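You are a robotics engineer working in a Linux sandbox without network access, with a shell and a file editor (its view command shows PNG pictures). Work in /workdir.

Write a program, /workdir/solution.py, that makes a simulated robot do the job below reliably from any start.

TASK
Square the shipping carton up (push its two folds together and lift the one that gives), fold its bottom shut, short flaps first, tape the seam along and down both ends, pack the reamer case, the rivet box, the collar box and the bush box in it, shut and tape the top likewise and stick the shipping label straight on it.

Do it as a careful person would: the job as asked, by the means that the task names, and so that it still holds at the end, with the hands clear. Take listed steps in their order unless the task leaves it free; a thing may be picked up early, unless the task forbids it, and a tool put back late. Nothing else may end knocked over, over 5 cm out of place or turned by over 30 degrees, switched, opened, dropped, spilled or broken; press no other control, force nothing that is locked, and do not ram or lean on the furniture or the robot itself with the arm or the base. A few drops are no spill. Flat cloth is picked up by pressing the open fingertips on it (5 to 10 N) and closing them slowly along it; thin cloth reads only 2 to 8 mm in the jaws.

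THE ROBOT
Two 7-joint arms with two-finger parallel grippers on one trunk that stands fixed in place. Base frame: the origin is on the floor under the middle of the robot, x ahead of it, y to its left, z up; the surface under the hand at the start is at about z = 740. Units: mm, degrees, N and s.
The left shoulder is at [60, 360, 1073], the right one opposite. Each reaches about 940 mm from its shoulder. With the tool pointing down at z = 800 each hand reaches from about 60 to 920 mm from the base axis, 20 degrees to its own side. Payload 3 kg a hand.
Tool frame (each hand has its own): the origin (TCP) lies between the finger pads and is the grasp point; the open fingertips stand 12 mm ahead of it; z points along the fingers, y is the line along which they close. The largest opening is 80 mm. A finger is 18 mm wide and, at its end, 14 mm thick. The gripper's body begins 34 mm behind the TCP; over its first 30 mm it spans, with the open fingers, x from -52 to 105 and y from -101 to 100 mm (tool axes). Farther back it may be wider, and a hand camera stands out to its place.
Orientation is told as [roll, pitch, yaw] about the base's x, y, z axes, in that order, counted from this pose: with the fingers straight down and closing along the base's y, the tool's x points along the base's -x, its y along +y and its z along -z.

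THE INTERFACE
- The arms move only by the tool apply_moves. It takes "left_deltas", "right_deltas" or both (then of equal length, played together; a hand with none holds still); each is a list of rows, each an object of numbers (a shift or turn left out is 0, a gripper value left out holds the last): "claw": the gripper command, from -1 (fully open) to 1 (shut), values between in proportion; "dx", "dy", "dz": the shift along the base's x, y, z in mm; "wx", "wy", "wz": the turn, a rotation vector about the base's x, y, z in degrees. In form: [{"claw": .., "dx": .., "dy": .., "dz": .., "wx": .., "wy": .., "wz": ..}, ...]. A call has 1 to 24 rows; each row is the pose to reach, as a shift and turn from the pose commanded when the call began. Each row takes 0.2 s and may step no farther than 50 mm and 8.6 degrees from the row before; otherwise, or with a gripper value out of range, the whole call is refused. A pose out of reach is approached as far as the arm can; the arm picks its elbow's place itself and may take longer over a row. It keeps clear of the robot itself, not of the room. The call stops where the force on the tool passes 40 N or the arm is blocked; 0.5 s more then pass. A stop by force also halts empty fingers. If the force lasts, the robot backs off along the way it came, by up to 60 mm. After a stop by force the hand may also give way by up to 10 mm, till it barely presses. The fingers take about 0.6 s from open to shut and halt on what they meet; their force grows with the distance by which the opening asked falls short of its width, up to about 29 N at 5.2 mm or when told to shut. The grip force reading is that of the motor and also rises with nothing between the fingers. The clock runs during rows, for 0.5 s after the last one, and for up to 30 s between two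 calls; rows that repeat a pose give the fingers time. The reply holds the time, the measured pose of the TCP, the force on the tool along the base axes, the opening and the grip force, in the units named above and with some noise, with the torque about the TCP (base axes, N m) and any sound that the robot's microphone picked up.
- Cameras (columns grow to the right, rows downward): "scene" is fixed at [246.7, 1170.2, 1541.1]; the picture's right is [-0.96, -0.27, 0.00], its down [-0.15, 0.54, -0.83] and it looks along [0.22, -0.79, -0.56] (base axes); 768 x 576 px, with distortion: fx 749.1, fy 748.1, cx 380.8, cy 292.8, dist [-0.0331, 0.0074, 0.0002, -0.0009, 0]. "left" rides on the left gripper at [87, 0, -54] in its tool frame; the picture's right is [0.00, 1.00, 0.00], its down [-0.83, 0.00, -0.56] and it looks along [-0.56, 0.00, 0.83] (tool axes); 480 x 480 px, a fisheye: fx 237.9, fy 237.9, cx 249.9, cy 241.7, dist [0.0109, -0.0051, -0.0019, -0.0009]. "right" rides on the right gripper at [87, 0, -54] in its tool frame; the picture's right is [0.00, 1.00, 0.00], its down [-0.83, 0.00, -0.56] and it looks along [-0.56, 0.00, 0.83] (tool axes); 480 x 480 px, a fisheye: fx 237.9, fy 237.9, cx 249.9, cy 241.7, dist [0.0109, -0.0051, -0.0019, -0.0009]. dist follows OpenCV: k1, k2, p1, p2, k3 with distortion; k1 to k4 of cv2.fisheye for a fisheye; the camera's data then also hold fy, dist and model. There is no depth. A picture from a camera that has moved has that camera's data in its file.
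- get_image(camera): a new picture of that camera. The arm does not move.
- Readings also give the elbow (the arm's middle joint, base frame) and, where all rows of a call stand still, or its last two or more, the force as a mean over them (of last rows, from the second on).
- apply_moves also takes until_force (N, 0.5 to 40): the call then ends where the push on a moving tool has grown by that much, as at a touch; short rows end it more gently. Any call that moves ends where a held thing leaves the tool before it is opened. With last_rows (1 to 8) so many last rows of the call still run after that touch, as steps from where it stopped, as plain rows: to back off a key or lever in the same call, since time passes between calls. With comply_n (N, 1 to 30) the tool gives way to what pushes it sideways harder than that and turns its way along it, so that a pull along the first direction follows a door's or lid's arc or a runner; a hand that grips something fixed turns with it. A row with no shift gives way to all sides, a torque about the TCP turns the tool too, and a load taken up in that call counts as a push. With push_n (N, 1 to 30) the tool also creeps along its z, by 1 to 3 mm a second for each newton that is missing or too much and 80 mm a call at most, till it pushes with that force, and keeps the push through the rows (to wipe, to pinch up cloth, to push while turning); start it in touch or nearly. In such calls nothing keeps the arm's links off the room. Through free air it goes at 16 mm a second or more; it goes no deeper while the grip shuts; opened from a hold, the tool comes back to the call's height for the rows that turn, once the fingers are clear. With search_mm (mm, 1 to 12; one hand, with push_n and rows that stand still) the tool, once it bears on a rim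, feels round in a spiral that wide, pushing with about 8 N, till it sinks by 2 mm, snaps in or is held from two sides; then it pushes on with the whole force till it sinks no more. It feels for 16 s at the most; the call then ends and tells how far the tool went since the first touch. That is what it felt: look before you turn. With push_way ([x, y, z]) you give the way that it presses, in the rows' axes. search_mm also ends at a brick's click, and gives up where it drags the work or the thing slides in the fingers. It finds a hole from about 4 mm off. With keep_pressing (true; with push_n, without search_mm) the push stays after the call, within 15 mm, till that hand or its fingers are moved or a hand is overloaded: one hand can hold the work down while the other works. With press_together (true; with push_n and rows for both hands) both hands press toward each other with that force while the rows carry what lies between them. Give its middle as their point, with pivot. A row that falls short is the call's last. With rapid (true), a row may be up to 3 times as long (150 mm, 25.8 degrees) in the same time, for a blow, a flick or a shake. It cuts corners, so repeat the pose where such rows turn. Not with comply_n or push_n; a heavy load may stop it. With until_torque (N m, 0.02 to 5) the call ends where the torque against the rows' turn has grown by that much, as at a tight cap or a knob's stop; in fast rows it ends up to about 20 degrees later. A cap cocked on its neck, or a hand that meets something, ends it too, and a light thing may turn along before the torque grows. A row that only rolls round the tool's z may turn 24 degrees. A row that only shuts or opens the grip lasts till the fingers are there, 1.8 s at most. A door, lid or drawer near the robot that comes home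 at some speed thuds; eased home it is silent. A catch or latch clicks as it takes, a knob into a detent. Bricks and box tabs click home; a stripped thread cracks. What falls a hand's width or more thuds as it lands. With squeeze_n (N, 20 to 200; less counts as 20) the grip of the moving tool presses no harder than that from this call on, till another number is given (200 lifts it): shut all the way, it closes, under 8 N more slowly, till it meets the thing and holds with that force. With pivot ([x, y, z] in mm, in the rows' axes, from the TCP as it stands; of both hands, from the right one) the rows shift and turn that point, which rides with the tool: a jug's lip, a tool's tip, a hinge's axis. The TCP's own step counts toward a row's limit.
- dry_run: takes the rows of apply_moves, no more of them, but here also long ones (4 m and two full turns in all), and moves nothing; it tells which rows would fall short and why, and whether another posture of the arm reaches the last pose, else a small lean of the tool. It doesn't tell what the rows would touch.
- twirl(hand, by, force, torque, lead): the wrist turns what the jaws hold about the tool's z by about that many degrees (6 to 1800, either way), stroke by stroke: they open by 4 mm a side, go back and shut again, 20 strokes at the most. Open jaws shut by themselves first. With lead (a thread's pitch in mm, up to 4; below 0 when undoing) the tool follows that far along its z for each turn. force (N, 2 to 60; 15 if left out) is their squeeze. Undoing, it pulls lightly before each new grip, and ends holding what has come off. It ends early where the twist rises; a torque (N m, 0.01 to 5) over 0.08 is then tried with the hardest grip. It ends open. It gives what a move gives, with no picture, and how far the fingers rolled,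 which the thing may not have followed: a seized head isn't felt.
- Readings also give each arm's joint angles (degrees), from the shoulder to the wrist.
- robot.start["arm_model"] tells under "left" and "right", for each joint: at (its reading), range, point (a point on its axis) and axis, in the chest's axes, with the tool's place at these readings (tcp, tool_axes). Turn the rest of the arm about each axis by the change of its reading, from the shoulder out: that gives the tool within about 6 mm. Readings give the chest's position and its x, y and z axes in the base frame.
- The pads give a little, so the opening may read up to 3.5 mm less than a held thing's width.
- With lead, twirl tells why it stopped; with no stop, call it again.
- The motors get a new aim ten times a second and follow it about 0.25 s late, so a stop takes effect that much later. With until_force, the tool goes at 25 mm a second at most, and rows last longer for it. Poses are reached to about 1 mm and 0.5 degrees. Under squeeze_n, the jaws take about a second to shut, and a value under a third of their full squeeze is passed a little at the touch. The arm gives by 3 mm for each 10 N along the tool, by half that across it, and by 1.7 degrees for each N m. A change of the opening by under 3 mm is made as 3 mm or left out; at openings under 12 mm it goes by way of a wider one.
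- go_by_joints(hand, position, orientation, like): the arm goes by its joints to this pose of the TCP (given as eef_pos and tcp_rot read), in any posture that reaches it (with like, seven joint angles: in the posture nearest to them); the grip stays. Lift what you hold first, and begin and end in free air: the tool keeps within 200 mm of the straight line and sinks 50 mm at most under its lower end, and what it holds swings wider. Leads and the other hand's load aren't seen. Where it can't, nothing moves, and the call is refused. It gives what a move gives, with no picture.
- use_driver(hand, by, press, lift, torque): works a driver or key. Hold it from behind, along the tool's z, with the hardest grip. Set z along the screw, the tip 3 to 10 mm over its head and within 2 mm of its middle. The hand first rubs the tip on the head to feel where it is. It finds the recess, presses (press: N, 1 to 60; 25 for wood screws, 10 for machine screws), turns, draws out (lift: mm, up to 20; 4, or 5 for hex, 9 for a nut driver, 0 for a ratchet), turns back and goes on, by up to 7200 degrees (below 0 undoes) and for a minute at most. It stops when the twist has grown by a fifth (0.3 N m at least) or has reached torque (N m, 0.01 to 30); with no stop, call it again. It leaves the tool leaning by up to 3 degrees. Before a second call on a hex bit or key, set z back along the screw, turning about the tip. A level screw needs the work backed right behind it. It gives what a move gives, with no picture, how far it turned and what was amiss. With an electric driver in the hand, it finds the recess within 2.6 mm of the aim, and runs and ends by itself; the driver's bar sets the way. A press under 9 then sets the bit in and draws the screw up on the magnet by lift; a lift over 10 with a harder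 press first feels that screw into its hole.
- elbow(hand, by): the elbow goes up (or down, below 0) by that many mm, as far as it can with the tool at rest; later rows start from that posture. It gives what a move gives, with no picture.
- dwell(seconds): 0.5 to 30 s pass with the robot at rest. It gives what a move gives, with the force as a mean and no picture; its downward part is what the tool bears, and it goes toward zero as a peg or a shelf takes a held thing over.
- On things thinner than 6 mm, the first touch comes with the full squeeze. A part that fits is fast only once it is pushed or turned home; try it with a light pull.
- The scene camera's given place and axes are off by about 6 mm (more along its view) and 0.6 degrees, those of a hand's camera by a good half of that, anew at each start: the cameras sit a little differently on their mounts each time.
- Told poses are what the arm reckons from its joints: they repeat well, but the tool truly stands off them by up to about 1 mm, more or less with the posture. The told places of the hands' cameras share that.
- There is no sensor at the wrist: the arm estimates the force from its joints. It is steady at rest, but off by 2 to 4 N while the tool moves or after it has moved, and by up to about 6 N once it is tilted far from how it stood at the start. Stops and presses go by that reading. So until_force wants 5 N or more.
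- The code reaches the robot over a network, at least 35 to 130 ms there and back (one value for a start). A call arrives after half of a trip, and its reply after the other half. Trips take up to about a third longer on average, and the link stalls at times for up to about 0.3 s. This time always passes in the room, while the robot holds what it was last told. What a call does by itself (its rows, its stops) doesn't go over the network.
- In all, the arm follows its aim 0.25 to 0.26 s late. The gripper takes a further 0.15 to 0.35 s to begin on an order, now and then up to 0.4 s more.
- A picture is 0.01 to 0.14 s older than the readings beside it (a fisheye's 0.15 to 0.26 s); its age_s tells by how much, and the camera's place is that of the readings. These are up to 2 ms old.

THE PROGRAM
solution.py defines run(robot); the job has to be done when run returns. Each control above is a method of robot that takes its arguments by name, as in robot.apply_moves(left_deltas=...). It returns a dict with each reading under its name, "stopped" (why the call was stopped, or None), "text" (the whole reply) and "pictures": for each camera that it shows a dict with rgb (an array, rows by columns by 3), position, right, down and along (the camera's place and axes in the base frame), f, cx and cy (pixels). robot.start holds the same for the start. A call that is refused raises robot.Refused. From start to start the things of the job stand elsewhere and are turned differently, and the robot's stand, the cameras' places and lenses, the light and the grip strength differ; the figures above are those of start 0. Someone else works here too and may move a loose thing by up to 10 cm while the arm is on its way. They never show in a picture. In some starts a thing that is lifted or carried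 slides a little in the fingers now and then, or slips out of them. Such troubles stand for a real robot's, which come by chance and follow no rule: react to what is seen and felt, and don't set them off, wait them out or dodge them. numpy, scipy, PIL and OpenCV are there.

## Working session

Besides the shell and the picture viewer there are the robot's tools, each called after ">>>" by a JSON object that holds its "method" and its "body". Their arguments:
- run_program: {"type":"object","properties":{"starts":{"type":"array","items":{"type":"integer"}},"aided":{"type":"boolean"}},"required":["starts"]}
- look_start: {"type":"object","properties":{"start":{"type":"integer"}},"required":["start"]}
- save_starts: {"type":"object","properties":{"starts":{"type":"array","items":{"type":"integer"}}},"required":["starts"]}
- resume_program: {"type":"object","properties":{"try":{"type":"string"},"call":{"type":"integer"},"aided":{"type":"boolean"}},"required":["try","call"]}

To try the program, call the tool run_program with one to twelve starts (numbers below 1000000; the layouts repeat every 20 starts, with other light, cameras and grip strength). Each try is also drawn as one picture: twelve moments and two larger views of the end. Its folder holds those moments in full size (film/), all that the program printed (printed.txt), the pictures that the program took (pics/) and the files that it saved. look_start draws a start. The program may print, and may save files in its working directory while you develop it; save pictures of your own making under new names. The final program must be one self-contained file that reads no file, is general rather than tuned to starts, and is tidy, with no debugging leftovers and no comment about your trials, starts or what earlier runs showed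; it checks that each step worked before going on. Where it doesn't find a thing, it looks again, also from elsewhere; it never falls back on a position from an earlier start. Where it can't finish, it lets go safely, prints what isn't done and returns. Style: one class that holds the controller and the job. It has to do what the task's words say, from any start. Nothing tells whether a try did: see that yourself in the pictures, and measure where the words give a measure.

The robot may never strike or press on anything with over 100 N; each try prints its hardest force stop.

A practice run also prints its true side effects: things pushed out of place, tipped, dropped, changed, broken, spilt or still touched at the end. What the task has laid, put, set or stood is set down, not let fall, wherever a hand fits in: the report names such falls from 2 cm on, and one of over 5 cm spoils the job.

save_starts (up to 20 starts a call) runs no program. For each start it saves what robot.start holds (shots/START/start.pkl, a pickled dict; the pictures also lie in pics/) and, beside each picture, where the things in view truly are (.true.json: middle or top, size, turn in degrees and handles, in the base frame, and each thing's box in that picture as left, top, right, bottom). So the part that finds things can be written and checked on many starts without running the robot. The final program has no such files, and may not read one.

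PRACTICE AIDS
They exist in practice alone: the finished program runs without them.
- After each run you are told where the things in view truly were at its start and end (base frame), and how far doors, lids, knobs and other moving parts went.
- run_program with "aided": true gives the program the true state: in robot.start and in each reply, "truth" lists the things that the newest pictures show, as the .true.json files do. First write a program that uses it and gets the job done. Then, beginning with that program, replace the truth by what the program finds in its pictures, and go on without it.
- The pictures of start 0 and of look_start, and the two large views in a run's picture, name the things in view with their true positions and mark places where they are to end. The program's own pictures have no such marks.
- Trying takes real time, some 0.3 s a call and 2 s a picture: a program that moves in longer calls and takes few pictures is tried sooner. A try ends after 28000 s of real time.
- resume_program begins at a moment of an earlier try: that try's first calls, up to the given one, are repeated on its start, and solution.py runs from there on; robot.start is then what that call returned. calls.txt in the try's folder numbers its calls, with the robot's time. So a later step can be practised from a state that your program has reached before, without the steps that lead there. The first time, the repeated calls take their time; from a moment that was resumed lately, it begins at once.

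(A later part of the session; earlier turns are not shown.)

```bash
cd /workdir/src; sed -n 1,470p p4_job.py
```

```text
    # ---------------------------------------------------------------- making room

    def footprint(self, name, pose=None):
        length, width, _ = self.sizes[name]
        pose = self.boxes[name] if pose is None else pose
        return rectangle(pose, -length / 2, length / 2, -width / 2, width / 2)

    def fixtures(self):
        """Outlines of what must stay where it is: gun, label feeder, and the leaflet with what it hides."""
        return [rectangle(self.gun, -62, 80, -14, 14), rectangle(self.gun, 77, 187, -30, 80),
                rectangle(self.gun, 187, 248, -46, 30), rectangle(self.label, -35, 86, -61, 61),
                place(self.leaflet, [(0, -215, 0), (300, -400, 0), (300, 400, 0), (0, 215, 0)])]

    def footprints(self, but):
        return [self.footprint(name) for name in self.boxes if name != but]

    def choose_spot(self):
        """Where the carton is worked on: clear of the fixtures, both its ends within the right arm's reach.

        Where the fixtures push it far to the left it stands at a slant, which spares the right wrist.
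        """
        for x in range(560, 400, -5):
            y = least = math.sqrt(248 ** 2 - (x - 365) ** 2) - 153
            while clearance(rim(rectangle(level(x, y, 0), -135, 135, -300, 110), 12), self.fixtures()[:4]) < 15:
                y += 5
            off_leaflet = clearance(rim(rectangle(level(x, y, 0), -135, 135, -260, 110)), self.fixtures()[4:])
            if off_leaflet > 25 and math.hypot(x + 120, y + 257) < 765:
                break
        self.spot = np.array([max(x, self.near_edge + 130), y])
        self.slant = 9 * ramp(y - least, 30, 90) * ramp(-x, -550, -520)

    def home(self, height):
        return level(*self.spot, TABLE + height, self.slant)

    def slide_path(self, flat):
        """Poses of the flat carton on its way to the working spot, kept off the fixtures."""
        start, goal = flat @ shift(75, 0, 0), level(*self.spot, TABLE, -90) @ shift(75, 0, 0)

        def path(bulge):
            return [frame(math.sin(math.pi * share) ** 0.5 * bulge) @ blend(start, goal, share)
                    @ shift(-75, 0, 0) for share in np.linspace(0, 1, 13)]

        def merit(bulge):
            rims = [rim(rectangle(pose, -105, 255, -126, 126), 10) for pose in path(bulge)[1:]]
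            return min(clearance(np.concatenate(rims), self.fixtures()), 20) - 0.05 * np.abs(bulge).sum()

        return path(max((np.array([x, y, 0]) for x in range(-90, 1, 30) for y in (0, 30, 60)), key=merit))

    def swept(self):
        """Outlines of where the carton and the hands will be while it is slid, squared, turned and packed."""
        outlines = [outline for pose in (level(*self.spot, TABLE), self.home(0))
                    for outline in (rectangle(pose, -160, 160, -270, 100), place(pose, LEFT_HAND_SWEEP))]
        if self.foot is None:
            outlines += [rectangle(pose, -105, 255, -126, 126) for pose in self.slide_path(self.carton)]
        return outlines

    def reach(self, hand, poses):
        """How far the least convenient of some poses lies within the reach of an arm."""
        return min(min(250 - abs(self.stretch(hand, pose) - 545), 125 - abs(self.heading(hand, pose) + 45 * SIDE[hand]))
                   for pose in poses)

    def room(self, poses, opening, target, carton=None, overhang=10):
        """Least room between a hand in some poses, with what overhangs its fingers, and all but its target."""
        fingers = rim(rectangle(shift(0, 0, 12), -overhang, overhang, -opening / 2 - 14, opening / 2 + 14), 3)
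        body = rim(np.array(HAND_BODY, float), 3)
        points = np.concatenate([place(pose, [*fingers, *body, *(body - 60 * Z)]) for pose in poses])
        solids = [(self.footprint(name), self.sizes[name][2]) for name in self.boxes if name != target]
        solids += list(zip(self.fixtures(), (45, 58, 58, 76)))[3 * (target == "tape gun"):]
        solids.append((rectangle(self.label, -58, 0, -39, 39), 76))
        rooms = [clearance(points[points[:, 2] < TABLE + height + 4], [outline]) for outline, height in solids]
        x, y, z = place(np.linalg.inv(self.leaflet), points).T
        rooms.append(np.maximum(np.abs(y) - 217, 0.59 * z - 0.81 * x - 4).min())
        if self.foot or carton is not None:
            x, y, z = place(np.linalg.inv(self.carton if self.foot else carton), points).T
            flare = 58 * (self.flaps == SPREAD or not self.foot) * np.interp(z, (48, 95, 115, 125), (0, 1, 1, 0))
            rooms.append(np.max([np.abs(x) - 111, np.abs(y) - 80 - flare, z - 130], 0).min())
        return min(rooms)

    def in_the_way(self, name):
        return clearance(rim(self.footprint(name)), self.swept()) < 8 or self.best_grasp(name, True).room < 4

    def make_room(self):
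        """Set the boxes aside that lie in the way or could not be taken for packing."""
        self.stand_by()
        views = self.look(*HANDS)
        for name in self.boxes:
            self.find_box(name, views, good=0.25)
        for _ in range(12):
            blocking = [name for name in self.boxes if self.in_the_way(name)]
            if not blocking:
                return
            self.set_aside(min(blocking, key=lambda name: self.best_grasp(name, False).cost
                               - 0.2 * self.boxes[name][1, 3]))
        raise RuntimeError("the boxes could not be moved out of the way")

    def free_place(self, name):
        others, fixtures, swept, options = self.footprints(name), self.fixtures(), self.swept(), []
        for x, y, yaw in itertools.product(np.arange(self.near_edge + 50, 760, 15),
                                           np.arange(self.spot[1] + 130, self.left_edge - 30, 15), (0, 90)):
            pose = level(x, y, TABLE + self.sizes[name][2], yaw)
            edge = rim(self.footprint(name, pose), 4)
            room = min(clearance(edge, others) - 30, clearance(edge, fixtures) - 35,
                       edge[:, 0].min() - self.near_edge - 20, self.left_edge - edge[:, 1].max() - 20)
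            if room > -20:
                cramped = max(0, 320 - math.hypot(x - 60, y - 360))
                remote = abs(y - self.left_edge) + abs(x - self.spot[0] - 50) / 4
                options.append((min(room, 8) - cramped - 0.01 * remote, pose))
        for _, pose in sorted(options, key=lambda option: -option[0]):
            if clearance(rim(self.footprint(name, pose)), swept) > 15 and self.best_grasp(name, True, pose).room > 12:
                return pose
        raise RuntimeError(f"there is no free place for the {name}")

    # ---------------------------------------------------------------- handling the boxes, with the left hand

    def best_grasp(self, name, packing, box=None):
        """The best grasp on a box: shallow and at its set place for packing, else deep and anywhere.

        A grip names the size that the jaws span and how far toward the camera they take it.
        """
        box, size, depth = self.boxes[name] if box is None else box, self.sizes[name], 9 if packing else 18
        grips = [(1, offset) for offset in (0, -8, 8, -16, 16)] + [(0, 0)] * (size[0] <= 70)
        carton, options = self.home(53) if packing else None, []
        grips, pitches = ([PACKED[name][0]], [0]) if packing else (grips, (0, 18, 35))
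        for (across, offset), way, pitch, lean in itertools.product(grips, (-1, 1), pitches, (0, -5, 5, -10, 10)):
            point = way * offset, 0, 12 - depth + abs(lean) / 4
            upright = box @ turn(Z, 90 * (1 - across)) @ tool(point, -Z, way * X)
            pose, upright = upright @ turn(X, lean) @ turn(Y, pitch), upright @ turn(Y, pitch)
            opening = min(80, size[across] + 16)
            room = min(self.room(descent(pose), opening, name, carton), self.reach("left", descent(pose)))
            cost = (30 * max(0, 8 - room) + abs(self.heading("left", pose) + 40) / 4
                    + max(0, 320 - self.stretch("left", shift(0, 0, 90) @ pose))
                    + 2 * abs(lean) + pitch + 3 * abs(offset) * (not packing) + 50 * (1 - across))
            options.append(SimpleNamespace(cost=cost, room=room, upright=upright, pose=pose, opening=opening,
                                           span=size[across], depth=depth))
        return min(options, key=lambda option: option.cost)

    def carry(self, goal, **options):
        """Lead the left hand low over the boxes where its way is clear, else above everything."""
        start, (name, _) = self.aim["left"], self.load.get("left", (None, None))
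        opening, overhang = (self.opening("left"), self.sizes[name][0] / 2 + 16) if name else (80, 10)
        for height in (0, 830, 900, 960, 1040):
            corners = [start] + self.route("left", goal, max(height, goal[2, 3]))
            way = [blend(*pair, share) for pair in zip(corners[1:3], corners[2:4]) for share in np.linspace(0.1, 1, 10)]
            short = np.linalg.norm(goal[:2, 3] - start[:2, 3]) < 20 and apart(start, goal)[1] < 15
            if short or height and self.room(way + raised(way, -35), opening, name, overhang=overhang) > 12:
                break
        self.travel(left=goal, height=max(height, goal[2, 3]), **options)

    def hover(self, name, packing):
        """Follow a box until it is seen where it was expected. Returns the grasp, if there is room for one."""
        self.park("right")
        moved = True
        for _ in range(6):
            before, grasp = self.boxes[name], self.best_grasp(name, packing)
            if grasp.room < 0 or not moved:
                return grasp if grasp.room >= 0 else None
            self.carry(shift(0, 0, 90) @ grasp.pose, opening=grasp.opening, hold=1)
            self.raise_elbow("left")
            views = self.look("left")
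            self.find_box(name, views)
            self.check_neighbours(name, views)
            moved = apart(before, self.boxes[name])[0] > 15
        raise RuntimeError(f"the {name} does not stay in one place")

    def pick(self, name, grasp):
        """Grasp a box and lift it. Returns the tool's pose in the frame of the box's top."""
        clear = grasp.depth + 8 + max(0, 36 - self.sizes[name][2])
        self.carry(shift(0, 0, clear) @ grasp.pose, opening=grasp.opening, mm=25)
        require(not self.move(left=grasp.pose, mm=5, hold=1, until_force=10), f"the fingers missed the {name}")
        require(abs(self.grip("left", 0, 3) - grasp.span) < 5, f"the fingers did not close on the {name}")
        box, held = self.boxes[name], np.linalg.inv(self.boxes[name]) @ grasp.upright
        self.load["left"] = name, lambda: self.set_down(name, held, box)
        self.move(left=shift(0, 0, 45) @ grasp.pose, mm=15)
        require(self.opening("left") > grasp.span - 5, f"the {name} slipped out")
        return held

    def release(self, hand, extra):
        self.grip(hand, min(80, self.opening(hand) + extra))
        del self.load[hand]

    def set_down(self, name, held, box):
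        pose = max((box @ turn(Z, half) @ held for half in (0, 180)),
                   key=lambda pose: min(8, self.room(descent(pose), self.opening("left") + 14, name),
                                        self.reach("left", descent(pose)))
                   - abs(self.heading("left", pose) + 40) / 120)
        self.carry(shift(0, 0, 16) @ pose)
        self.move(left=shift(0, 0, -1) @ pose, mm=4, hold=1, until_force=8)
        self.release("left", 14)
        self.move(left=shift(0, 0, 90) @ pose, hold=1)
        self.boxes[name] = box

    def plan_drag(self, hand, name, top, outline, others, grasp_room):
        """Poses of a hand that draws a thing by its top to where grasp_room, given the shift, is larger."""
        options = []
        for angle, distance in itertools.product(range(0, 360, 20), (50, 90, 130)):
            way = rot(Z, angle) @ X
            poses = [leaning(way, 32, top + (10 + step) * way) for step in np.linspace(0, distance, 5)]
            edge = np.concatenate([rim(outline) + share * distance * way for share in (0.3, 0.65, 1)])
            room = min(10, self.room(poses + raised(poses, 15) + descent(poses[-1]), 20, name),
                       clearance(edge, others), self.reach(hand, poses + descent(poses[-1])),
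                       edge[:, 0].min() - min(self.near_edge, outline[:, 0].min()), self.left_edge - edge[:, 1].max())
            options.append((room, distance, frame(distance * way), poses))
        room, _, step, poses = max(sorted(options, key=lambda option: -option[0])[:16],
                                   key=lambda option: 3 * option[0] - option[1] / 20 + min(grasp_room(option[2]), 25))
        require(room > -8, f"there is no room to get at the {name}")
        return step, poses

    def drag(self, hand, name, poses, push):
        self.one(hand, raised([poses[-1], poses[0]], 40), opening=20, mm=25)
        require(self.one(hand, shift(0, 0, -12) @ poses[0], mm=4, until_force=7), f"the fingers missed the {name}")
        self.one(hand, self.aim[hand], hold=3, push_n=push, push_way=[0, 0, -1])
        self.one(hand, frame(gap(poses[0], poses[-1])[0]) @ self.aim[hand], mm=10, push_n=push, push_way=[0, 0, -1])
        self.aim[hand] = self.pose(hand)
        self.one(hand, raised(poses[-1:], 20) + raised(poses[-1:], 150), opening=20, hold=1)

    def set_aside(self, name):
        """Carry a box to a free place or, if there is no room to grasp it, draw it into the open."""
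        grasp, box = self.hover(name, False), self.boxes[name]
        if grasp:
            goal = self.free_place(name)
            self.set_down(name, self.pick(name, grasp), goal)
            self.find_box(name, self.look("left"))
            return
        others = self.footprints(name) + self.fixtures()
        step, poses = self.plan_drag("left", name, box[:3, 3], self.footprint(name), others,
                                     lambda step: self.best_grasp(name, False, step @ box).room)
        self.carry(shift(0, 0, 150) @ poses[-1], opening=80, hold=1)
        self.find_box(name, self.look("left"), good=0.25)
        if apart(box, self.boxes[name])[0] < 12:
            self.drag("left", name, poses, 9)
            self.boxes[name] = step @ box

    # ---------------------------------------------------------------- squaring and turning

    def slide_flat(self):
        """Press the fingertips of both hands on the flat carton and slide it to the working spot."""
        def hands(pose, height):
            return [pose @ between @ tool(125 * outward + height * Z, -Z, outward) for outward in (-X, X)]

        for _ in range(8):
            before, between = self.carton, shift(75, 0, 0) @ turn(Z, wrap(-90 - yaw_of(self.carton)) / 2)
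            self.travel(*hands(before, 160), height=900, opening=60, hold=1)
            self.find_flat(self.look(*HANDS), around(place(before, (75, 0, 0)), 120))
            path = self.slide_path(self.carton)
            far, angle = apart(path[0], path[-1])
            if far < 10 and angle < 3:
                return
            if apart(before, self.carton)[0] > 20:
                if any(self.in_the_way(name) for name in self.boxes):
                    self.make_room()
                continue
            self.both([hands(self.carton, 45)])
            self.both([hands(self.carton, 24)], mm=5)
            self.both([hands(self.carton, 24)], hold=5, push_n=9)
            self.both([hands(pose, 24) for pose in path], mm=15, deg=5, hold=1, push_n=9)
            self.both([hands(path[-1], 80)], hold=1)
            self.aim = {hand: self.pose(hand) for hand in HANDS}
            self.carton = path[-1]
        raise RuntimeError("the flat carton could not be slid to the working spot")

    @staticmethod
    def on_folds(flat, angle, lift, pinch, lean_left=0.0, lean_right=0.0):
        """Both hands on the folds of a carton opened by angle, its front wall lifted by lift."""
        corner = np.array([105, 0, 3 * max(cos(lift), cos(angle - lift))])
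        first = corner + 210 * np.array([-cos(lift), 0, sin(lift)])
        second = corner + 150 * np.array([cos(angle - lift), 0, sin(angle - lift)])
        inward = pinch * (second - first) / np.linalg.norm(second - first)
        card_left = 3 * max(sin(lift + lean_left), sin(angle - lift - lean_left))
        card_right = 3 * max(sin(angle - lift + lean_right), sin(lift - lean_right))
        left = frame(first + inward, rot(Y, -lean_left)) @ tool((-9 - card_left, 0, 11), -Z, -X)
        right = frame(second - inward, rot(Y, lean_right)) @ tool(
            (9 + card_right, 0, 11 - 5 * min(1, angle / 30) * (angle > lift)), -Z, X)
        left[2, 3] = max(left[2, 3], 1.5 + 12 * cos(lean_left) + 9 * sin(lean_left))
        return flat @ left, flat @ right

    def square(self, overbend=134):
        """Push the folds together, lift the one that gives, and bend past square so that it stays."""
        if self.flat is not None and self.is_square():
            return
        self.make_room()
        self.slide_flat()
        flat = self.flat = self.carton

        def beside(off, height):
            return (flat @ tool((-105 - off, 0, height), -Z, -X), flat @ tool((255 + off, 0, height), -Z, X))

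        def opened(angle, lift=None):
            if lift is None:
                lift = np.interp(angle, (22, 40, 60, 90, 110, 130, 150), (22, 28, 30, 39, 48, 62, 74))
            return self.on_folds(flat, angle, lift, 1.5, min(42, max(0, angle - lift - 47)), max(0, lift - 47))

        self.stand_by(yaw=90, opening=60)
        self.both([beside(22, 150), beside(22, 30)])
        self.both([beside(22, 14)], mm=8)
        self.both([beside(9, 14)], mm=4)
        self.both([self.on_folds(flat, 0, 0, 11)], mm=2, hold=2)
        self.both([self.on_folds(flat, a, a, pinch) for a, pinch in ((3, 11), (7, 11), (14, 6), (22, 3))], mm=3)
        self.both([self.on_folds(flat, a, lift, 3) for a, lift in ((30, 26), (40, 28), (50, 29))], mm=8)
        self.both([opened(angle) for angle in np.linspace(60, overbend, 10)], mm=12, hold=1)
        self.call("dwell", seconds=20)
        self.both([opened(angle) for angle in np.linspace(overbend, 104, 6)]
                  + [opened(*pair) for pair in np.linspace((104, 45), (88, 4), 5)], mm=15, hold=1)
        outward = flat[:3, 0]
        self.move(right=frame(55 * outward - 5 * Z) @ self.aim["right"], mm=8)
        self.move(left=frame(-25 * outward) @ self.aim["left"], mm=6, hold=1)
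        require(self.is_square(), "the carton did not stay square")

    def is_square(self):
        """Whether the carton stands squared where it lay flat."""
        self.carton, self.foot = self.flat @ shift(12, 0, 78) @ turn(X, 90), 126
        with contextlib.suppress(RuntimeError):
            if abs(self.find_carton(OPEN).shear) < 11:
                return True
        self.carton, self.foot, self.flaps = self.flat, None, None
        return False

    def tip_over(self, start, half_width, across, grasp, goal, turning=90):
        """Pinch two walls, turn the carton about the line between the hands and set it down at goal.

        start has x from the left hand to the right one and z up; its -y side comes up.
        across holds the carton's reach from that line toward +y and toward -z.
        """
        up = rot(X, 0.39 * turning or -30 * (start[0, 3] < 450)) @ Z

        def hands(pose, off):
            pair = []
            for outward in (-X, X):
                z, x = -(outward + up) * sin(45), (outward - up) * sin(45)
                pair.append(pose @ tool(outward * (half_width + off) + (0, *grasp) - 12 * z + 9 * x, z, x))
            return pair

        path = []
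        for share in np.linspace(0, 1, 16):
            angle = share * turning
            height = TABLE + across[0] * sin(angle) + across[1] * cos(angle) + 10
            where = start[:2, 3] + (goal - start[:2, 3]) * share
            yaw = self.slant - 90 + wrap(yaw_of(start) + 90 - self.slant) * (1 - share)
            path.append(level(*where, height, yaw) @ turn(X, -angle))
        self.stand_by(yaw=90, opening=52)
        self.both([raised(hands(start, 45), 60), hands(start, 30)])
        self.both([hands(start, 10)], mm=10, hold=2)
        free = self.force("right") - self.force("left")
        for off in (-4, -6, -8):
            self.both([hands(start, off)], mm=2.5, hold=2)
            pinch = (self.force("right") - self.force("left") - free) @ start[:3, 0] / 2
            if pinch > 7:
                break
        require(pinch > 4, "the hands found no hold on the carton")
        self.both([hands(pose, off) for pose in path], mm=15, hold=1)
        landed = shift(0, 0, -9.5) @ path[-1]
        self.both([hands(landed, off)], mm=4, hold=1)
        self.both([hands(landed, 30)], mm=8)
        self.both([raised(hands(landed, 60), 50)])

    def put_right(self):
        """Lift the standing carton back to the working spot if it has come off it."""
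        home = self.home(self.foot)
        far, angle = apart(self.carton, home)
        if far > 25 or angle > 8:
            self.tip_over(self.carton @ turn(Z, -90), 78, (108, self.foot), (0, 18), self.spot, 0)
            self.carton = home
            self.find_carton(self.flaps)

    def stand_up(self):
        """Stand the tube on its top flaps."""
        self.tip_over(self.carton @ turn(X, -90), 108, (126, 78), (0, 25), self.spot)
        self.carton = self.home(self.foot) @ turn(Z, -90)
        self.find_carton(OPEN)

    def swing_round(self):
        """Turn the carton by a flap until its seam will point at the robot."""
        grasp, goal = tool((0, 76.5, 113), -Z, X), self.home(self.foot) @ turn(Z, 180)
        self.stand_by(yaw=90, opening=40)
        self.move(right=[self.carton @ shift(0, 0, 60) @ grasp, self.carton @ grasp])
        require(self.grip("right", 0, 4) < 6, "the fingers missed the flap")
        self.move(right=[blend(self.carton, goal, share) @ shift(0, 0, 1) @ grasp
                         for share in np.linspace(0, 1, 13)], mm=20, hold=1)
        self.grip("right", 30)
        self.move(right=goal @ shift(0, 0, 60) @ grasp)
        self.carton = goal @ turn(Z, 180)
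        self.find_carton(OPEN)

    def lay_down(self):
        """First quarter turn, about the long walls' middles: the taped end goes toward the leaflet."""
        self.put_right()
        self.tip_over(self.carton @ turn(Z, -90), 78, (108, 126), (0, 15), self.spot + (20, 0))
        self.carton = shift(20, 0, 0) @ self.home(108) @ turn(Y, 90)
        self.find_carton(CLOSED)

    def set_upright(self):
        """Second quarter turn: the taped end goes down."""
        self.tip_over(self.carton @ turn(Y, -90) @ turn(Z, -90), 78, (54, 108), (-25, 0), self.spot)
        self.carton, self.foot = self.home(53), 53
        self.find_carton(OPEN)

    # ---------------------------------------------------------------- folding

    def on_long_flap(self, outward, angle, reach, lean, off=0.0, inside=False):
        """Fingers on a long flap that is folded in by angle, reach from its hinge, off short of it."""
        hinge = 75 * outward + 51 * Z
        along, face = Z * cos(angle) - outward * sin(angle), outward * cos(angle) + Z * sin(angle)
        x, z = outward * cos(lean) - Z * sin(lean), -outward * sin(lean) - Z * cos(lean)
        if inside and angle + lean > 0:
            tip = hinge + 75 * along - off * x + (75 - reach) * z
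        elif inside:
            tip = hinge + reach * along - off * face
        elif angle + lean < 90:
            tip = hinge + reach * along + (3 + off) * face + 18 * x
        else:
            tip = hinge + (reach - 18) * along + (3 + off) * face
        return self.carton @ leaning(outward, lean, tip)

    def spread(self):
        """Bend both long flaps out, which makes room for the hands."""
        def hands(angle, off=0.0):
            return [self.on_long_flap(outward, angle, 55, 35, off, True) for outward in (Y, -Y)]

        self.put_right()
        self.stand_by(yaw=90, opening=60)
        self.both([raised(hands(0, -60), 70), raised(hands(0, 8), 35), hands(0, 8)])
        self.both([hands(angle) for angle in np.linspace(0, -90, 10)], hold=14)
        self.both([hands(angle) for angle in (-70, -50, -30)]
                  + [raised(hands(-30, -20), 50), raised(hands(-30, -80), 80)])
        require(self.find_carton(SPREAD).long_flaps.max() < -25, "the long flaps did not stay bent out")

    def fold_short_flaps(self):
        """Each hand takes one flap, so that their pushes cancel."""
        def hands(angle, off=0.0, height=0.0):
            reach = np.interp(angle, (0, 30, 55, 80), (60, 56, 40, 33))
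            pair = []
            for end, outward in ((-X, Y), (X, -Y)):
                along, face = Z * cos(angle) - end * sin(angle), end * cos(angle) + Z * sin(angle)
                tip = (159 if angle <= 90 else 145) * end + (47 + height) * Z + reach * along + (3 + off) * face
                pair.append(self.carton @ leaning(outward, 30, tip))
            return pair

        self.both([hands(0, 20, 75), hands(0, 12)], opening=80)
        self.both([hands(angle) for angle in (0, 8, 16, 24, 32, 42, 52, 62, 72, 81, 90, 100, 110)], mm=8, hold=10)
        self.both([hands(90), hands(70), hands(50), hands(50, 0, 70)])

    def fold_long_flaps(self):
        """The right hand keeps the short flaps down until the left long flap covers them."""
        def holder(height, y=-40):
            return self.carton @ leaning(-Y, 10, (0, y, height))

        def on(outward, angle, off=0.0):
            return self.on_long_flap(outward, angle, 62, 55, off)

        def approach(outward):
            return [shift(0, 0, 50) @ on(outward, -55, 45), on(outward, -55, 45), on(outward, -55, 8)]

        self.move(left=[shift(0, 130, 0) @ self.aim["left"], approach(Y)[0]])
        self.move(left=approach(Y)[1:], right=[holder(150), holder(105)])
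        self.move(right=holder(42), mm=10, hold=1)
        self.move(left=[on(Y, angle) for angle in np.linspace(-50, 70, 13)], hold=1)
        self.move(right=[holder(95), holder(130, -130)] + approach(-Y))
        self.move(left=[on(Y, angle) for angle in (78, 86, 95)], hold=1)
        self.move(right=[on(-Y, angle) for angle in np.linspace(-50, 95, 15)], hold=1)
        self.call("dwell", seconds=4)
        self.both([(on(Y, angle), on(-Y, angle)) for angle in (80, 65, 50, 35)] + [(on(Y, 35, 60), on(-Y, 35, 60))])

    def fold(self):
        self.stand_by(yaw=90)
        self.fold_short_flaps()
        self.fold_long_flaps()
        seen = self.find_carton(FOLDED)
        require(seen.long_flaps.min() > 25 and seen.short_flaps.min() > 50, "the flaps did not stay folded")

    # ---------------------------------------------------------------- taping
```

```bash
cd /workdir/src; sed -n 470,960p p4_job.py
```

```text
    def gun_pose(self, hold, x, y, z, lean):
        """Tool pose that puts the roller at x, y, z of the carton, the handle leaning toward the robot."""
        along = np.array([sin(lean), 0, -cos(lean)])
        return self.carton @ frame((x, y, z), np.stack([along, np.cross(-Y, along), -Y], 1)) @ hold

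    @staticmethod
    def gun_grasp(gun, x, way, height=0.0, lean=0.0):
        return level(*gun[:3, 3], yaw_of(gun)) @ tool((x, 0, height + abs(lean) / 4), -Z, way * X) @ turn(X, lean)

    def gun_room(self, poses):
        return min(self.room(poses, 50, "tape gun"), self.reach("right", poses), 10)

    def search_gun(self):
        """Look all round the carton for a gun that has fallen."""
        views, window = [], np.append(self.table()[:3] - (100, 0, 0), self.carton[1, 3] + 170)
        for outlooks in (GUN_OUTLOOKS, OUTLOOKS):
            views += [view for outlook in outlooks for view in self.look_over(*outlook)]
            gun, fit = locate_tilted_gun(views, window)
            if fit > 0.6:
                break
        require(fit > 0.45, "the tape gun cannot be found")
        self.gun = gun
        self.park("left")

    def hover_gun(self):
        """Follow the gun with the right hand until it is seen where it was expected. True if it lies flat."""
        searched = False
        for _ in range(6):
            before = self.gun
            if before[1, 3] > self.spot[1] - 300:
                self.park("left")
            poses = [self.gun_grasp(before, *grip, height) for height in (190, 270) for grip in ((88, -1), (40, 1))]
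            above = max(poses, key=lambda pose: self.gun_room([pose]))
            self.travel(right=above, height=1040, opening=56, hold=1)
            views = self.look("right")
            gun, fit = locate_gun(views, around(before[:, 3], 120))
            label, label_fit = locate_label(views, around(self.label[:, 3], 120))
            self.label = label if label_fit > 0.35 else self.label
            far, angle = apart(before, gun)
            if fit > 0.5 or fit > 0.3 and far < 20 and angle < 12:
                self.gun = gun
                if far < 25:
                    return True
            elif not searched:
                self.search_gun()
                searched = True
            else:
                return False
            if abs(self.gun[2, 2]) < 0.9:
                return False
        raise RuntimeError("the tape gun does not stay in one place")

    @staticmethod
    def gun_swing(gun, x, way, top):
        """Tool poses that raise the handle, held at x, by top degrees while the roller stays on the table."""
        return [level(*gun[:3, 3], yaw_of(gun))
                @ shift(236 - (236 - x) * cos(angle), 0, (247 - x) * sin(angle) + 29 * (cos(angle) - 1))
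                @ turn(Y, -angle / 3 if top > 60 else angle / 2) @ tool((0, 0, 0), -Z, way * X)
                for angle in range(0, top + 1, 10)]

    def open_place(self, holds):
        """A place with room all round, where a gun is in reach by tool poses given in its frame, and by its end."""
        taken = self.fixtures()[3:] + self.footprints(None) + [rectangle(self.carton, -108, 108, -78, 78)]
        holds = holds + self.gun_swing(np.eye(4), -42, -1, 90)[::9]

        def merit(gun):
            edge = rim(rectangle(gun, -100, 250, -85, 85))
            return min(clearance(edge, taken), self.reach("right", [gun @ hold for hold in holds]) - 30,
                       *(edge[:, :2].min(0) - (self.near_edge, self.gun_home[1, 3] - 150)))

        spots = itertools.product(range(350, 701, 50), range(-500, -149, 50))
        return max((level(*spot, TABLE + 29, yaw) for spot in spots for yaw in range(-180, 180, 30)), key=merit)

    def grasp_gun(self, pose, put_down, width=22):
        self.travel(right=shift(0, 0, 60) @ pose, height=950, opening=min(80, width + 28))
        self.move(right=pose, mm=5, hold=1, until_force=10)
        require(self.aim["right"][2, 3] < pose[2, 3] + 6, "the fingers missed the tape gun")
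        require(abs(self.grip("right", 0, 4) - width) < 0.14 * width + 25 * abs(pose[2, 1]),
                "the fingers did not close on the tape gun")
        self.load["right"] = "tape gun", put_down

    def gun_lift(self):
        """How far a fallen gun must be lifted to clear all on its way."""
        return 100 if self.gun[1, 3] < self.carton[1, 3] - 150 else self.foot + 135

    def release_gun(self, pose, gun):
        self.move(right=shift(0, 0, -1) @ pose, mm=4, hold=1, until_force=12)
        self.release("right", 34)
        self.move(right=shift(0, 0, 150) @ pose)
        self.gun = gun

    def shift_gun(self, x, way, top, lean):
        """Carry a fallen gun to its place, or into the open if it cannot be held there as for taping.

        Held far from the roll it pivots in the fingers; hung upright, it can be laid on its other side.
        """
        holds, height = self.gun_swing(np.eye(4), x, way if top < 90 else -way, top), self.gun_lift()
        goal = self.gun_home
        if (x, way) != (GUN_GRIP, -1):
            goal = self.open_place([holds[0], holds[-1], shift(0, 0, height) @ holds[-1]])
        up, down = self.gun_swing(self.gun, x, way, top), [goal @ hold for hold in holds]

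        def put_down():
            above = shift(0, 0, height) @ down[-1]
            if top:
                self.move(right=frame(above[:3, 3], self.aim["right"][:3, :3]))
            self.travel(right=above, height=0, mm=40, deg=8)
            self.move(right=down[:0:-1] if top else raised(down, 15), mm=25)
            self.release_gun(down[0], goal)

        self.grasp_gun(self.gun_grasp(self.gun, x, way, lean=lean), put_down)
        self.move(right=up[1:] + raised(up[-1:], 30) + raised(up[-1:], height), mm=25)
        put_down()

    def tip_gun(self, pose, way):
        """Carry a gun that stands on the rim of its roll into the open, and tip it on to its side plate."""
        hold, height = shift(GUN_ROLL[0], 0, 30) @ turn(X, 45) @ tool((0, 0, 35), -Z, way * X), self.gun_lift()
        goal = self.open_place([hold, shift(0, 0, height + 30) @ hold])
        down = goal @ hold

        def put_down():
            self.travel(right=shift(0, 0, height + 30) @ down, height=0, mm=40, deg=8)
            self.move(right=shift(0, 0, 60) @ down, mm=25)
            self.move(right=shift(0, 0, -5) @ down, mm=5, until_force=7)
            self.release("right", 30)
            self.move(right=[self.aim["right"] @ shift(0, 0, -70), shift(0, 0, 170) @ down], mm=10)
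            self.gun = goal

        self.grasp_gun(pose, put_down, 54)
        self.move(right=[pose @ shift(0, 0, -40), shift(0, 0, height) @ pose @ shift(0, 0, -40)], mm=25)
        put_down()

    def best_gun_grip(self, gun):
        """The room round the best grip on a fallen gun, and the way to move it with that grip."""
        options = []
        if abs(gun[2, 2]) < 0.6:
            middle = level(*place(gun, GUN_ROLL), math.degrees(math.atan2(-gun[0, 2], gun[1, 2])))
            slope = np.clip(math.degrees(math.atan(-gun[2, 0] / (gun[:3, 0] @ middle[:3, 0]))), -40, 40)
            for way, pitch in itertools.product((-1, 1), (slope, slope - 15, slope + 15)):
                pose = middle @ turn(Y, pitch) @ tool((0, 0, 35), -Z, way * X)
                room = self.gun_room(descent(pose))
                options.append((min(room, 6) - abs(pitch) / 20, room, functools.partial(self.tip_gun, pose, way)))
        else:
            places = ((-42, 90), (25, 30)) if gun[2, 2] < 0 else ((GUN_GRIP, 0), (25, 30), (-42, 40))
            for (rank, (x, top)), way, lean in itertools.product(enumerate(places), (-1, 1), (0, -8, 8, -16, 16)):
                room = self.gun_room(descent(self.gun_grasp(gun, x, way, lean=lean)))
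                options.append((min(room, 6) - rank - abs(lean) / 8, room,
                                functools.partial(self.shift_gun, x, way, top, lean)))
        return max(options, key=lambda option: option[0])[1:]

    def drag_gun(self):
        top = place(self.gun, GUN_ROLL) + np.interp(abs(self.gun[2, 2]), (0.6, 1), (55, 32)) * Z
        others = [self.fixtures()[3], rectangle(self.leaflet, 10, 200, -215, 215),
                  rectangle(self.carton, -80, 80, -50, 50)]
        step, poses = self.plan_drag("right", "tape gun", top, place(self.gun, GUN_OUTLINE), others,
                                     lambda step: self.best_gun_grip(step @ self.gun)[0])
        self.travel(right=shift(0, 0, 100) @ poses[-1], height=1040, opening=20)
        self.drag("right", "tape gun", poses, 20)
        self.gun = step @ self.gun

    def stow_gun(self):
        """See that the gun lies in its place. If it has fallen, fetch it; if it is upside down, hang it over."""
        for count in range(9):
            flat = self.hover_gun()
            far, angle = apart(self.gun, self.gun_home)
            if flat and far < 30 and angle < 15:
                self.gun_out = False
                return
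            room, fetch = self.best_gun_grip(self.gun)
            if (flat or abs(self.gun[2, 2]) < 0.6) and room > (0 if count < 4 else -10):
                fetch()
            else:
                self.drag_gun()
        raise RuntimeError("the tape gun could not be put back")

    def beside_carton(self, hold=GUN_HOLD):
        """Tool pose that holds the gun upright beside the carton, its roller on the table."""
        return self.gun_pose(hold, 0, -160, 11 - self.foot, 10)

    def gun_way(self, gun, x):
        """Tool poses that swing the gun, held at x, from lying to beside the carton, low over all below."""
        held = tool((x, 0, 0), -Z, -X)
        lying, upright = gun @ held, self.beside_carton() @ shift(GUN_GRIP - x, 0, 0)
        shape = np.concatenate([rim(GUN_OUTLINE + height * Z, 4) for height in (-29, 29)])
        way = [shift(0, 0, 14) @ lying]
        for share in np.linspace(0, 1, 18):
            pose = frame(blend(lying, upright, share ** 2)[:3, 3], blend(lying, upright, share)[:3, :3])
            points = place(pose @ np.linalg.inv(held), shape)
            off_feeder = (np.abs(place(np.linalg.inv(self.label), points)[:, :2] - (15, 0)) - (72, 61)).max(1)
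            floor = TABLE + 14 + 78 * ramp(-off_feeder, -30, -10)
            way.append(shift(0, 0, (floor - points[:, 2]).max()) @ pose)
        return way

    def gun_grip(self):
        return held_at(*self.look("right"), self.pose("right"))

    def return_gun(self, x=GUN_GRIP):
        """Swing the gun, held at x, back into its place, or into the open if it has slid far in the fingers."""
        x = min(x, self.gun_grip()[0])
        goal = self.gun_home if x > 30 else self.open_place([tool((x, 0, 0), -Z, -X)])
        way = self.gun_way(goal, x)
        at_carton = self.aim["right"][1, 3] > way[-1][1, 3] + 40
        self.travel(right=way[-1], height=at_carton * (way[-1][2, 3] + self.foot + 110))
        self.move(right=way[::-1], mm=45, deg=8.4)
        self.release_gun(shift(0, 0, -14) @ way[0], goal)

    def gun_droop(self, lying):
        """How the gun has pivoted in the fingers, given how far its handle was from the camera as it lay."""
        x, distance = self.gun_grip()
        require(x == GUN_GRIP, "the tape gun has slid in the fingers")
        return turn(Y, np.clip(0.57 * (distance - lying), -15, 8))

    def feel_roller(self, touching):
        """Lower the roller to where it should touch. Returns how much farther than reckoned it stands out."""
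        self.move(right=shift(0, 0, 9) @ touching, mm=20, hold=2)
        free = self.force("right")[2]
        require(self.move(right=shift(0, 0, -12) @ touching, mm=1, until_force=6), "the tape gun has slipped")
        self.call("dwell", seconds=0.5)
        return self.pose("right")[2, 3] - touching[2, 3] + 0.05 * (self.force("right")[2] - free)

    def run_tape(self, lying):
        """Up the far wall, along the seam, down the near wall, and tilt the gun to cut.

        A weak grip presses the roller on the far wall only if the hand twists and wedges the handle,
        which then creeps out of the fingers. Returns where along its handle the gun is held in the end.
        """
        droop, twist = self.gun_droop(lying), np.clip(1.6 * (31 - self.now["right_grip_force"]), 0, 21)
        hold = shift(-self.feel_roller(self.beside_carton(GUN_HOLD @ droop)), 0, 0) @ GUN_HOLD

        def gun(x, z, lean, y=0.0):
            return self.gun_pose(hold @ droop, x, y, z, lean)

        def on_far_wall(z, angle):
            pose = gun(103, z, 6)
            return frame(pose[:3, 3], rot(self.carton[:3, 1], angle) @ pose[:3, :3])

        def on_both_flaps(height):
            return self.carton @ leaning(-X, 10, (-72, 0, height))

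        def on_left_flap(height, y=55):
            return self.carton @ leaning(Y, 50, (0, y, height))

        self.move(left=[on_both_flaps(170), on_both_flaps(110)], opening=60)
        self.move(left=on_both_flaps(58), mm=10)
        self.move(left=on_both_flaps(47), mm=2, hold=1)
        self.move(right=[gun(30, 40 - self.foot, 10, -160), gun(136, 6, 6, -130), gun(132, 6, 6)], hold=1)
        droop = self.gun_droop(lying)
        self.move(right=[on_far_wall(6, 0), on_far_wall(6 + twist / 4, twist)], mm=4, deg=4, hold=2)
        self.move(right=on_far_wall(46 + twist / 4, twist), mm=4, hold=1)
        hold = shift(-twist / 2, 0, 0) @ hold
        self.move(right=[on_far_wall(46, 0), gun(106, 54, 6), gun(108, 60, 6), gun(108, 68, 8)], mm=3, deg=4)
        hold = shift(-self.feel_roller(gun(102, 62.5, 10)), 0, 0) @ hold
        self.move(left=on_both_flaps(47), mm=3)
        self.move(right=gun(62, 61, 10), mm=7)
        self.move(left=[on_both_flaps(90), on_left_flap(110, 70), on_left_flap(70)])
        self.move(left=on_left_flap(45), opening=80, mm=5, hold=1)
        self.move(right=[gun(0, 58.5, 25), gun(-60, 56.5, 38), gun(-104, 56, 42)], mm=10)
        self.move(right=[gun(-112, 66, 48), gun(-118, 64, 58), gun(-122, 58, 70), gun(-122, 44, 80)],
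                  mm=5, deg=6, hold=2)
        free = self.force("right")
        for deeper in (0, 2.5, 2.5):
            hold = shift(deeper, 0, 0) @ hold
            self.move(right=gun(-113, 44, 80), mm=2, hold=2)
            if (free - self.force("right")) @ self.carton[:3, 0] > 5:
                break
        self.move(right=gun(-113, 0, 80), mm=4, hold=1)
        self.move(right=[gun(-119, 0, 70), gun(-118, 0, 55)], deg=6)
        self.sounds = ""
        for lean in (46, 39, 32):
            if "snap" not in self.sounds:
                self.move(right=gun(-117, 0, lean), deg=4, hold=1)
        self.move(right=[gun(-150, 0, 40), gun(-150, 110, 25)], mm=25)
        self.raise_elbow("right")
        self.move(left=[on_left_flap(90), on_left_flap(170, 160)],
                  right=[gun(-100, 120, 15, -40), gun(-20, 105, 10, -160)])
        self.raise_elbow("right")
        return 236 + hold[0, 3]

    def is_taped(self):
        seen = self.find_carton(CLOSED)
        return seen.long_flaps.min() > 62 and taped_share(seen.views, self.carton) > 0.6

    def tape(self):
        if self.gun_out:
            if self.is_taped():
                return
            self.stand_by(yaw=50)
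            self.stow_gun()
            self.find_carton(FOLDED)
        self.put_right()
        self.stand_by(yaw=50)
        require(self.hover_gun(), "the tape gun does not lie flat")
        if self.gun_home is None or apart(self.gun, self.gun_home)[0] > 35:
            self.gun_home = self.gun
        self.gun_out = True
        self.grasp_gun(self.gun_grasp(self.gun, GUN_GRIP, -1), self.return_gun)
        _, lying = self.gun_grip()
        self.move(right=self.gun_way(self.gun, GUN_GRIP), mm=45, deg=8.4)
        self.return_gun(self.run_tape(lying))
        require(self.is_taped(), "the tape does not run along the seam and down both ends")

    # ---------------------------------------------------------------- packing

    def bring_over(self, over):
        """Carry a box low to the carton's left side, then over the long flap to between the short ones."""
        beside = frame(place(self.carton, (0, 250, 165)), over[:3, :3])
        self.carry(shift(0, 0, -95) @ beside)
        self.move(left=[beside, beside, over, over, shift(0, 0, -25) @ over, shift(0, 0, -55) @ over])

    def pack(self, name):
        """Lower a box into the carton, the hand's body between the short flaps or over the long ones."""
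        if name not in self.boxes:
            return
        _, point, camera, pitch = PACKED[name]
        over = self.carton @ tool((*point[:2], 165), -Z, camera) @ turn(Y, pitch)
        self.park("right")
        if name in self.tumbled:
            self.travel(left=over, opening=80, hold=1)
            if seen_inside(*self.look("left"), self.carton, name) > 200:
                print(f"Not done as asked: the {name} fell into the carton instead of being set down.")
                del self.boxes[name]
                return
            self.find_box(name, self.look_over(*OUTLOOKS[1]), self.table())
        for _ in range(5):
            grasp = self.hover(name, True)
            if grasp:
                break
            self.set_aside(name)
        require(grasp, f"there is no room to grasp the {name}")
        self.pick(name, grasp)
        pose = shift(0, 0, point[2] - 165 + self.sizes[name][2] - BOXES[name][2]) @ over
        self.bring_over(over)
        self.move(left=pose, mm=5, hold=1, until_force=12)
        require(self.aim["left"][2, 3] < pose[2, 3] + 12, f"the {name} does not go into the carton")
        self.release("left", 8)
        del self.boxes[name]
        self.move(left=over, mm=20, hold=1)
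        pose, _, _, fit = locate_carton(self.look("left"), self.carton, -self.foot, SPREAD, 15)
        if fit < 0.3 or apart(pose, self.carton)[0] > 3 or not self.boxes:
            self.find_carton(SPREAD)

    # ---------------------------------------------------------------- labelling

    @staticmethod
    def at_edge(origin, pitch, x, z):
        """Tool that points along x of a frame and down by pitch, one finger over the other."""
        along = np.array([cos(pitch), 0, -sin(pitch)])
        return origin @ tool(np.array([x, 0, z]) - 12 * along, along, -Y)

    def take_label(self):
        """Pinch the end of the label that stands out from the feeder and peel it off."""
        def at(x, z):
            return self.at_edge(self.label, 57, x, z)

        for _ in range(5):
            before = self.label
            self.travel(right=self.label @ tool((-30, 0, 140), -Z, -X), opening=40, hold=1)
            self.find_label(self.look("right"), around(before[:, 3], 120))
            if apart(before, self.label)[0] < 25:
                break
        self.go_by_joints("right", at(-55, 130), ELBOW_OUT)
        self.move(right=at(-55, 3), mm=20)
        self.move(right=at(-31, 3), mm=4, until_force=10)
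        self.move(right=at(-27, 15.5), mm=3, hold=1)
        for opening in (28, 20, 12, 0):
            self.grip("right", opening, 3)
        self.move(right=[at(-26, 33), at(-12, 72), at(-8, 130)], mm=6, hold=1)
        _, still_there = locate_label(self.look("right"), around(self.label[:, 3], 20))
        require(still_there < 0.3, "the label stayed on its feeder")

    def label_place(self):
        return self.carton @ shift(0, 36.5, 52)

    def on_label(self, x, height):
        return self.label_place() @ leaning(rot(Z, 45) @ X, 35, (x, 0, height))

    def pin(self, touching):
        """Bring the left fingertips down to where they should touch the carton's top, and press on it."""
        above = shift(0, 0, 14) @ touching
        self.travel(left=above @ shift(0, 0, -90), opening=20)
        self.move(left=above, mm=15)
        self.move(left=shift(0, 0, -8) @ touching, mm=3, until_force=7)
        self.move(left=shift(0, 0, -4) @ self.aim["left"], hold=2)

    def lay_label(self):
        """Lay the label's free end down until it lies straight, and pin it while the fingers let go."""
        aim, corner = self.label_place(), self.carton @ leaning(Y, 50, (93, 64, 52))
        for height, again in ((1060, True), (0, True), (0, True), (0, False)):
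            way = [self.at_edge(aim, *step) for step in ((35, -21, 110), (35, -19, 70), (38, -25, 50), (48, -29, 34))]
            self.travel(right=way[0], height=height, hold=2)
            self.move(right=way[1:], mm=5, hold=2)
            self.move(right=self.at_edge(aim, 50, -30, 12), mm=1.5, until_force=5)
            seen, fit = locate_label_end(*self.look("right"), self.label_place())
            far, angle = apart(seen, self.label_place())
            if not again or fit < 0.45 or far < 6 and angle < 1.6:
                break
            self.pin(corner)
            self.move(right=way[::-1], mm=8)
            self.move(left=[shift(0, 0, 14) @ corner, shift(0, 90, 70) @ corner])
            aim = self.label_place() @ np.linalg.inv(seen) @ aim
        self.pin(self.on_label(38, 0))
        self.move(right=shift(0, 0, 4) @ self.aim["right"], opening=12, hold=3)
        self.move(right=self.at_edge(aim, 50, -60, 30), mm=3)
        self.move(right=self.at_edge(aim, 50, -110, 100), mm=15)
        self.stand_by(["right"], yaw=50)

    def press_label(self):
        self.travel(left=self.on_label(38, 15), height=900, opening=20)
        for x in (38, 0, -36):
            self.move(left=self.on_label(x, 15))
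            self.move(left=self.on_label(x, -8), mm=3, until_force=8)
            self.move(left=self.on_label(x, 15))
        self.travel(left=self.label_place() @ tool((0, 0, 140), -Z, Y), height=0, opening=80, hold=1)
        seen, fit = locate_label(self.look("left"), around(self.carton[:, 3], 80), 106, 0)
        require(fit > 0.35 and abs(wrap(yaw_of(seen) - yaw_of(self.carton), 180)) < 6,
                "the label does not lie straight on the carton")

    def stick_label(self):
        self.stand_by(yaw=50)
        self.take_label()
        self.lay_label()

    # ---------------------------------------------------------------- the job

    def lower(self, hand):
        """Lower what a hand holds until it touches down, wherever that is."""
        self.one(hand, shift(0, 0, TABLE + 15 - self.aim[hand][2, 3]) @ self.aim[hand], mm=5, until_force=8)

    def let_go(self):
        """After a mishap: put down what is still held, open the hands and draw them clear."""
        self.call("dwell", seconds=0.5)
        for hand, (name, put_down) in list(self.load.items()):
            for way_down in (put_down, put_down, functools.partial(self.lower, hand)):
                    if hand in self.load and self.opening(hand) > 10:
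                        self.raise_elbow(hand)
                        self.one(hand, shift(0, 0, max(0, 1000 - self.aim[hand][2, 3])) @ self.aim[hand], mm=20)
                        way_down()
            if self.load.pop(hand, None):
                self.tumbled.add(name)
        for hand in HANDS:
            with contextlib.suppress(RuntimeError, self.robot.Refused):
                self.grip(hand, min(80, self.opening(hand) + 20))
                self.one(hand, self.aim[hand] @ shift(0, 0, -50 * (self.aim[hand][2, 3] < 1020)), mm=15)
        for hand in HANDS:
            with contextlib.suppress(RuntimeError, self.robot.Refused):
                self.travel(**{hand: self.aside(hand, 50)}, height=1040)
            with contextlib.suppress(RuntimeError, self.robot.Refused):
                if self.aim[hand][2, 3] > 850:
                    self.go_by_joints(hand, self.aside(hand, 50), ELBOW_UP)

    def attempt(self, step, tries=6):
        """Run a step; after a mishap let go, see how the carton stands and try again."""
        before = self.carton, self.foot, self.flaps
        for count in range(1, tries + 1):
            try:
                if count > 1:
                    self.carton, self.foot, self.flaps = before
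                    if self.foot:
                        self.find_carton(self.flaps)
                return step()
            except Exception as trouble:
                print(f"Trouble: {trouble}")
                self.let_go()
                if count == tries:
                    raise

    def plan(self):
        return [
            ("square the carton up", [self.survey, self.square]),
            ("fold the bottom shut", [self.stand_up, self.swing_round, self.spread, self.fold]),
            ("tape the bottom", [self.tape, self.stow_gun]),
            ("turn the carton over", [self.lay_down, self.set_upright, self.spread]),
            *((f"pack the {name}", [functools.partial(self.pack, name)]) for name in PACKED),
            ("shut the top", [self.fold]),
            ("tape the top", [self.tape, self.stow_gun]),
            ("stick the label on", [self.stick_label, self.press_label, self.stand_by]),
        ]

    def work(self):
        plan = self.plan()
        for index, (_, steps) in enumerate(plan):
            try:
                for step in steps:
                    self.attempt(step)
            except Exception:
                print("Not done: " + "; ".join(task for task, _ in plan[index:]))
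                return
        print("The carton is packed, taped and labelled.")
```

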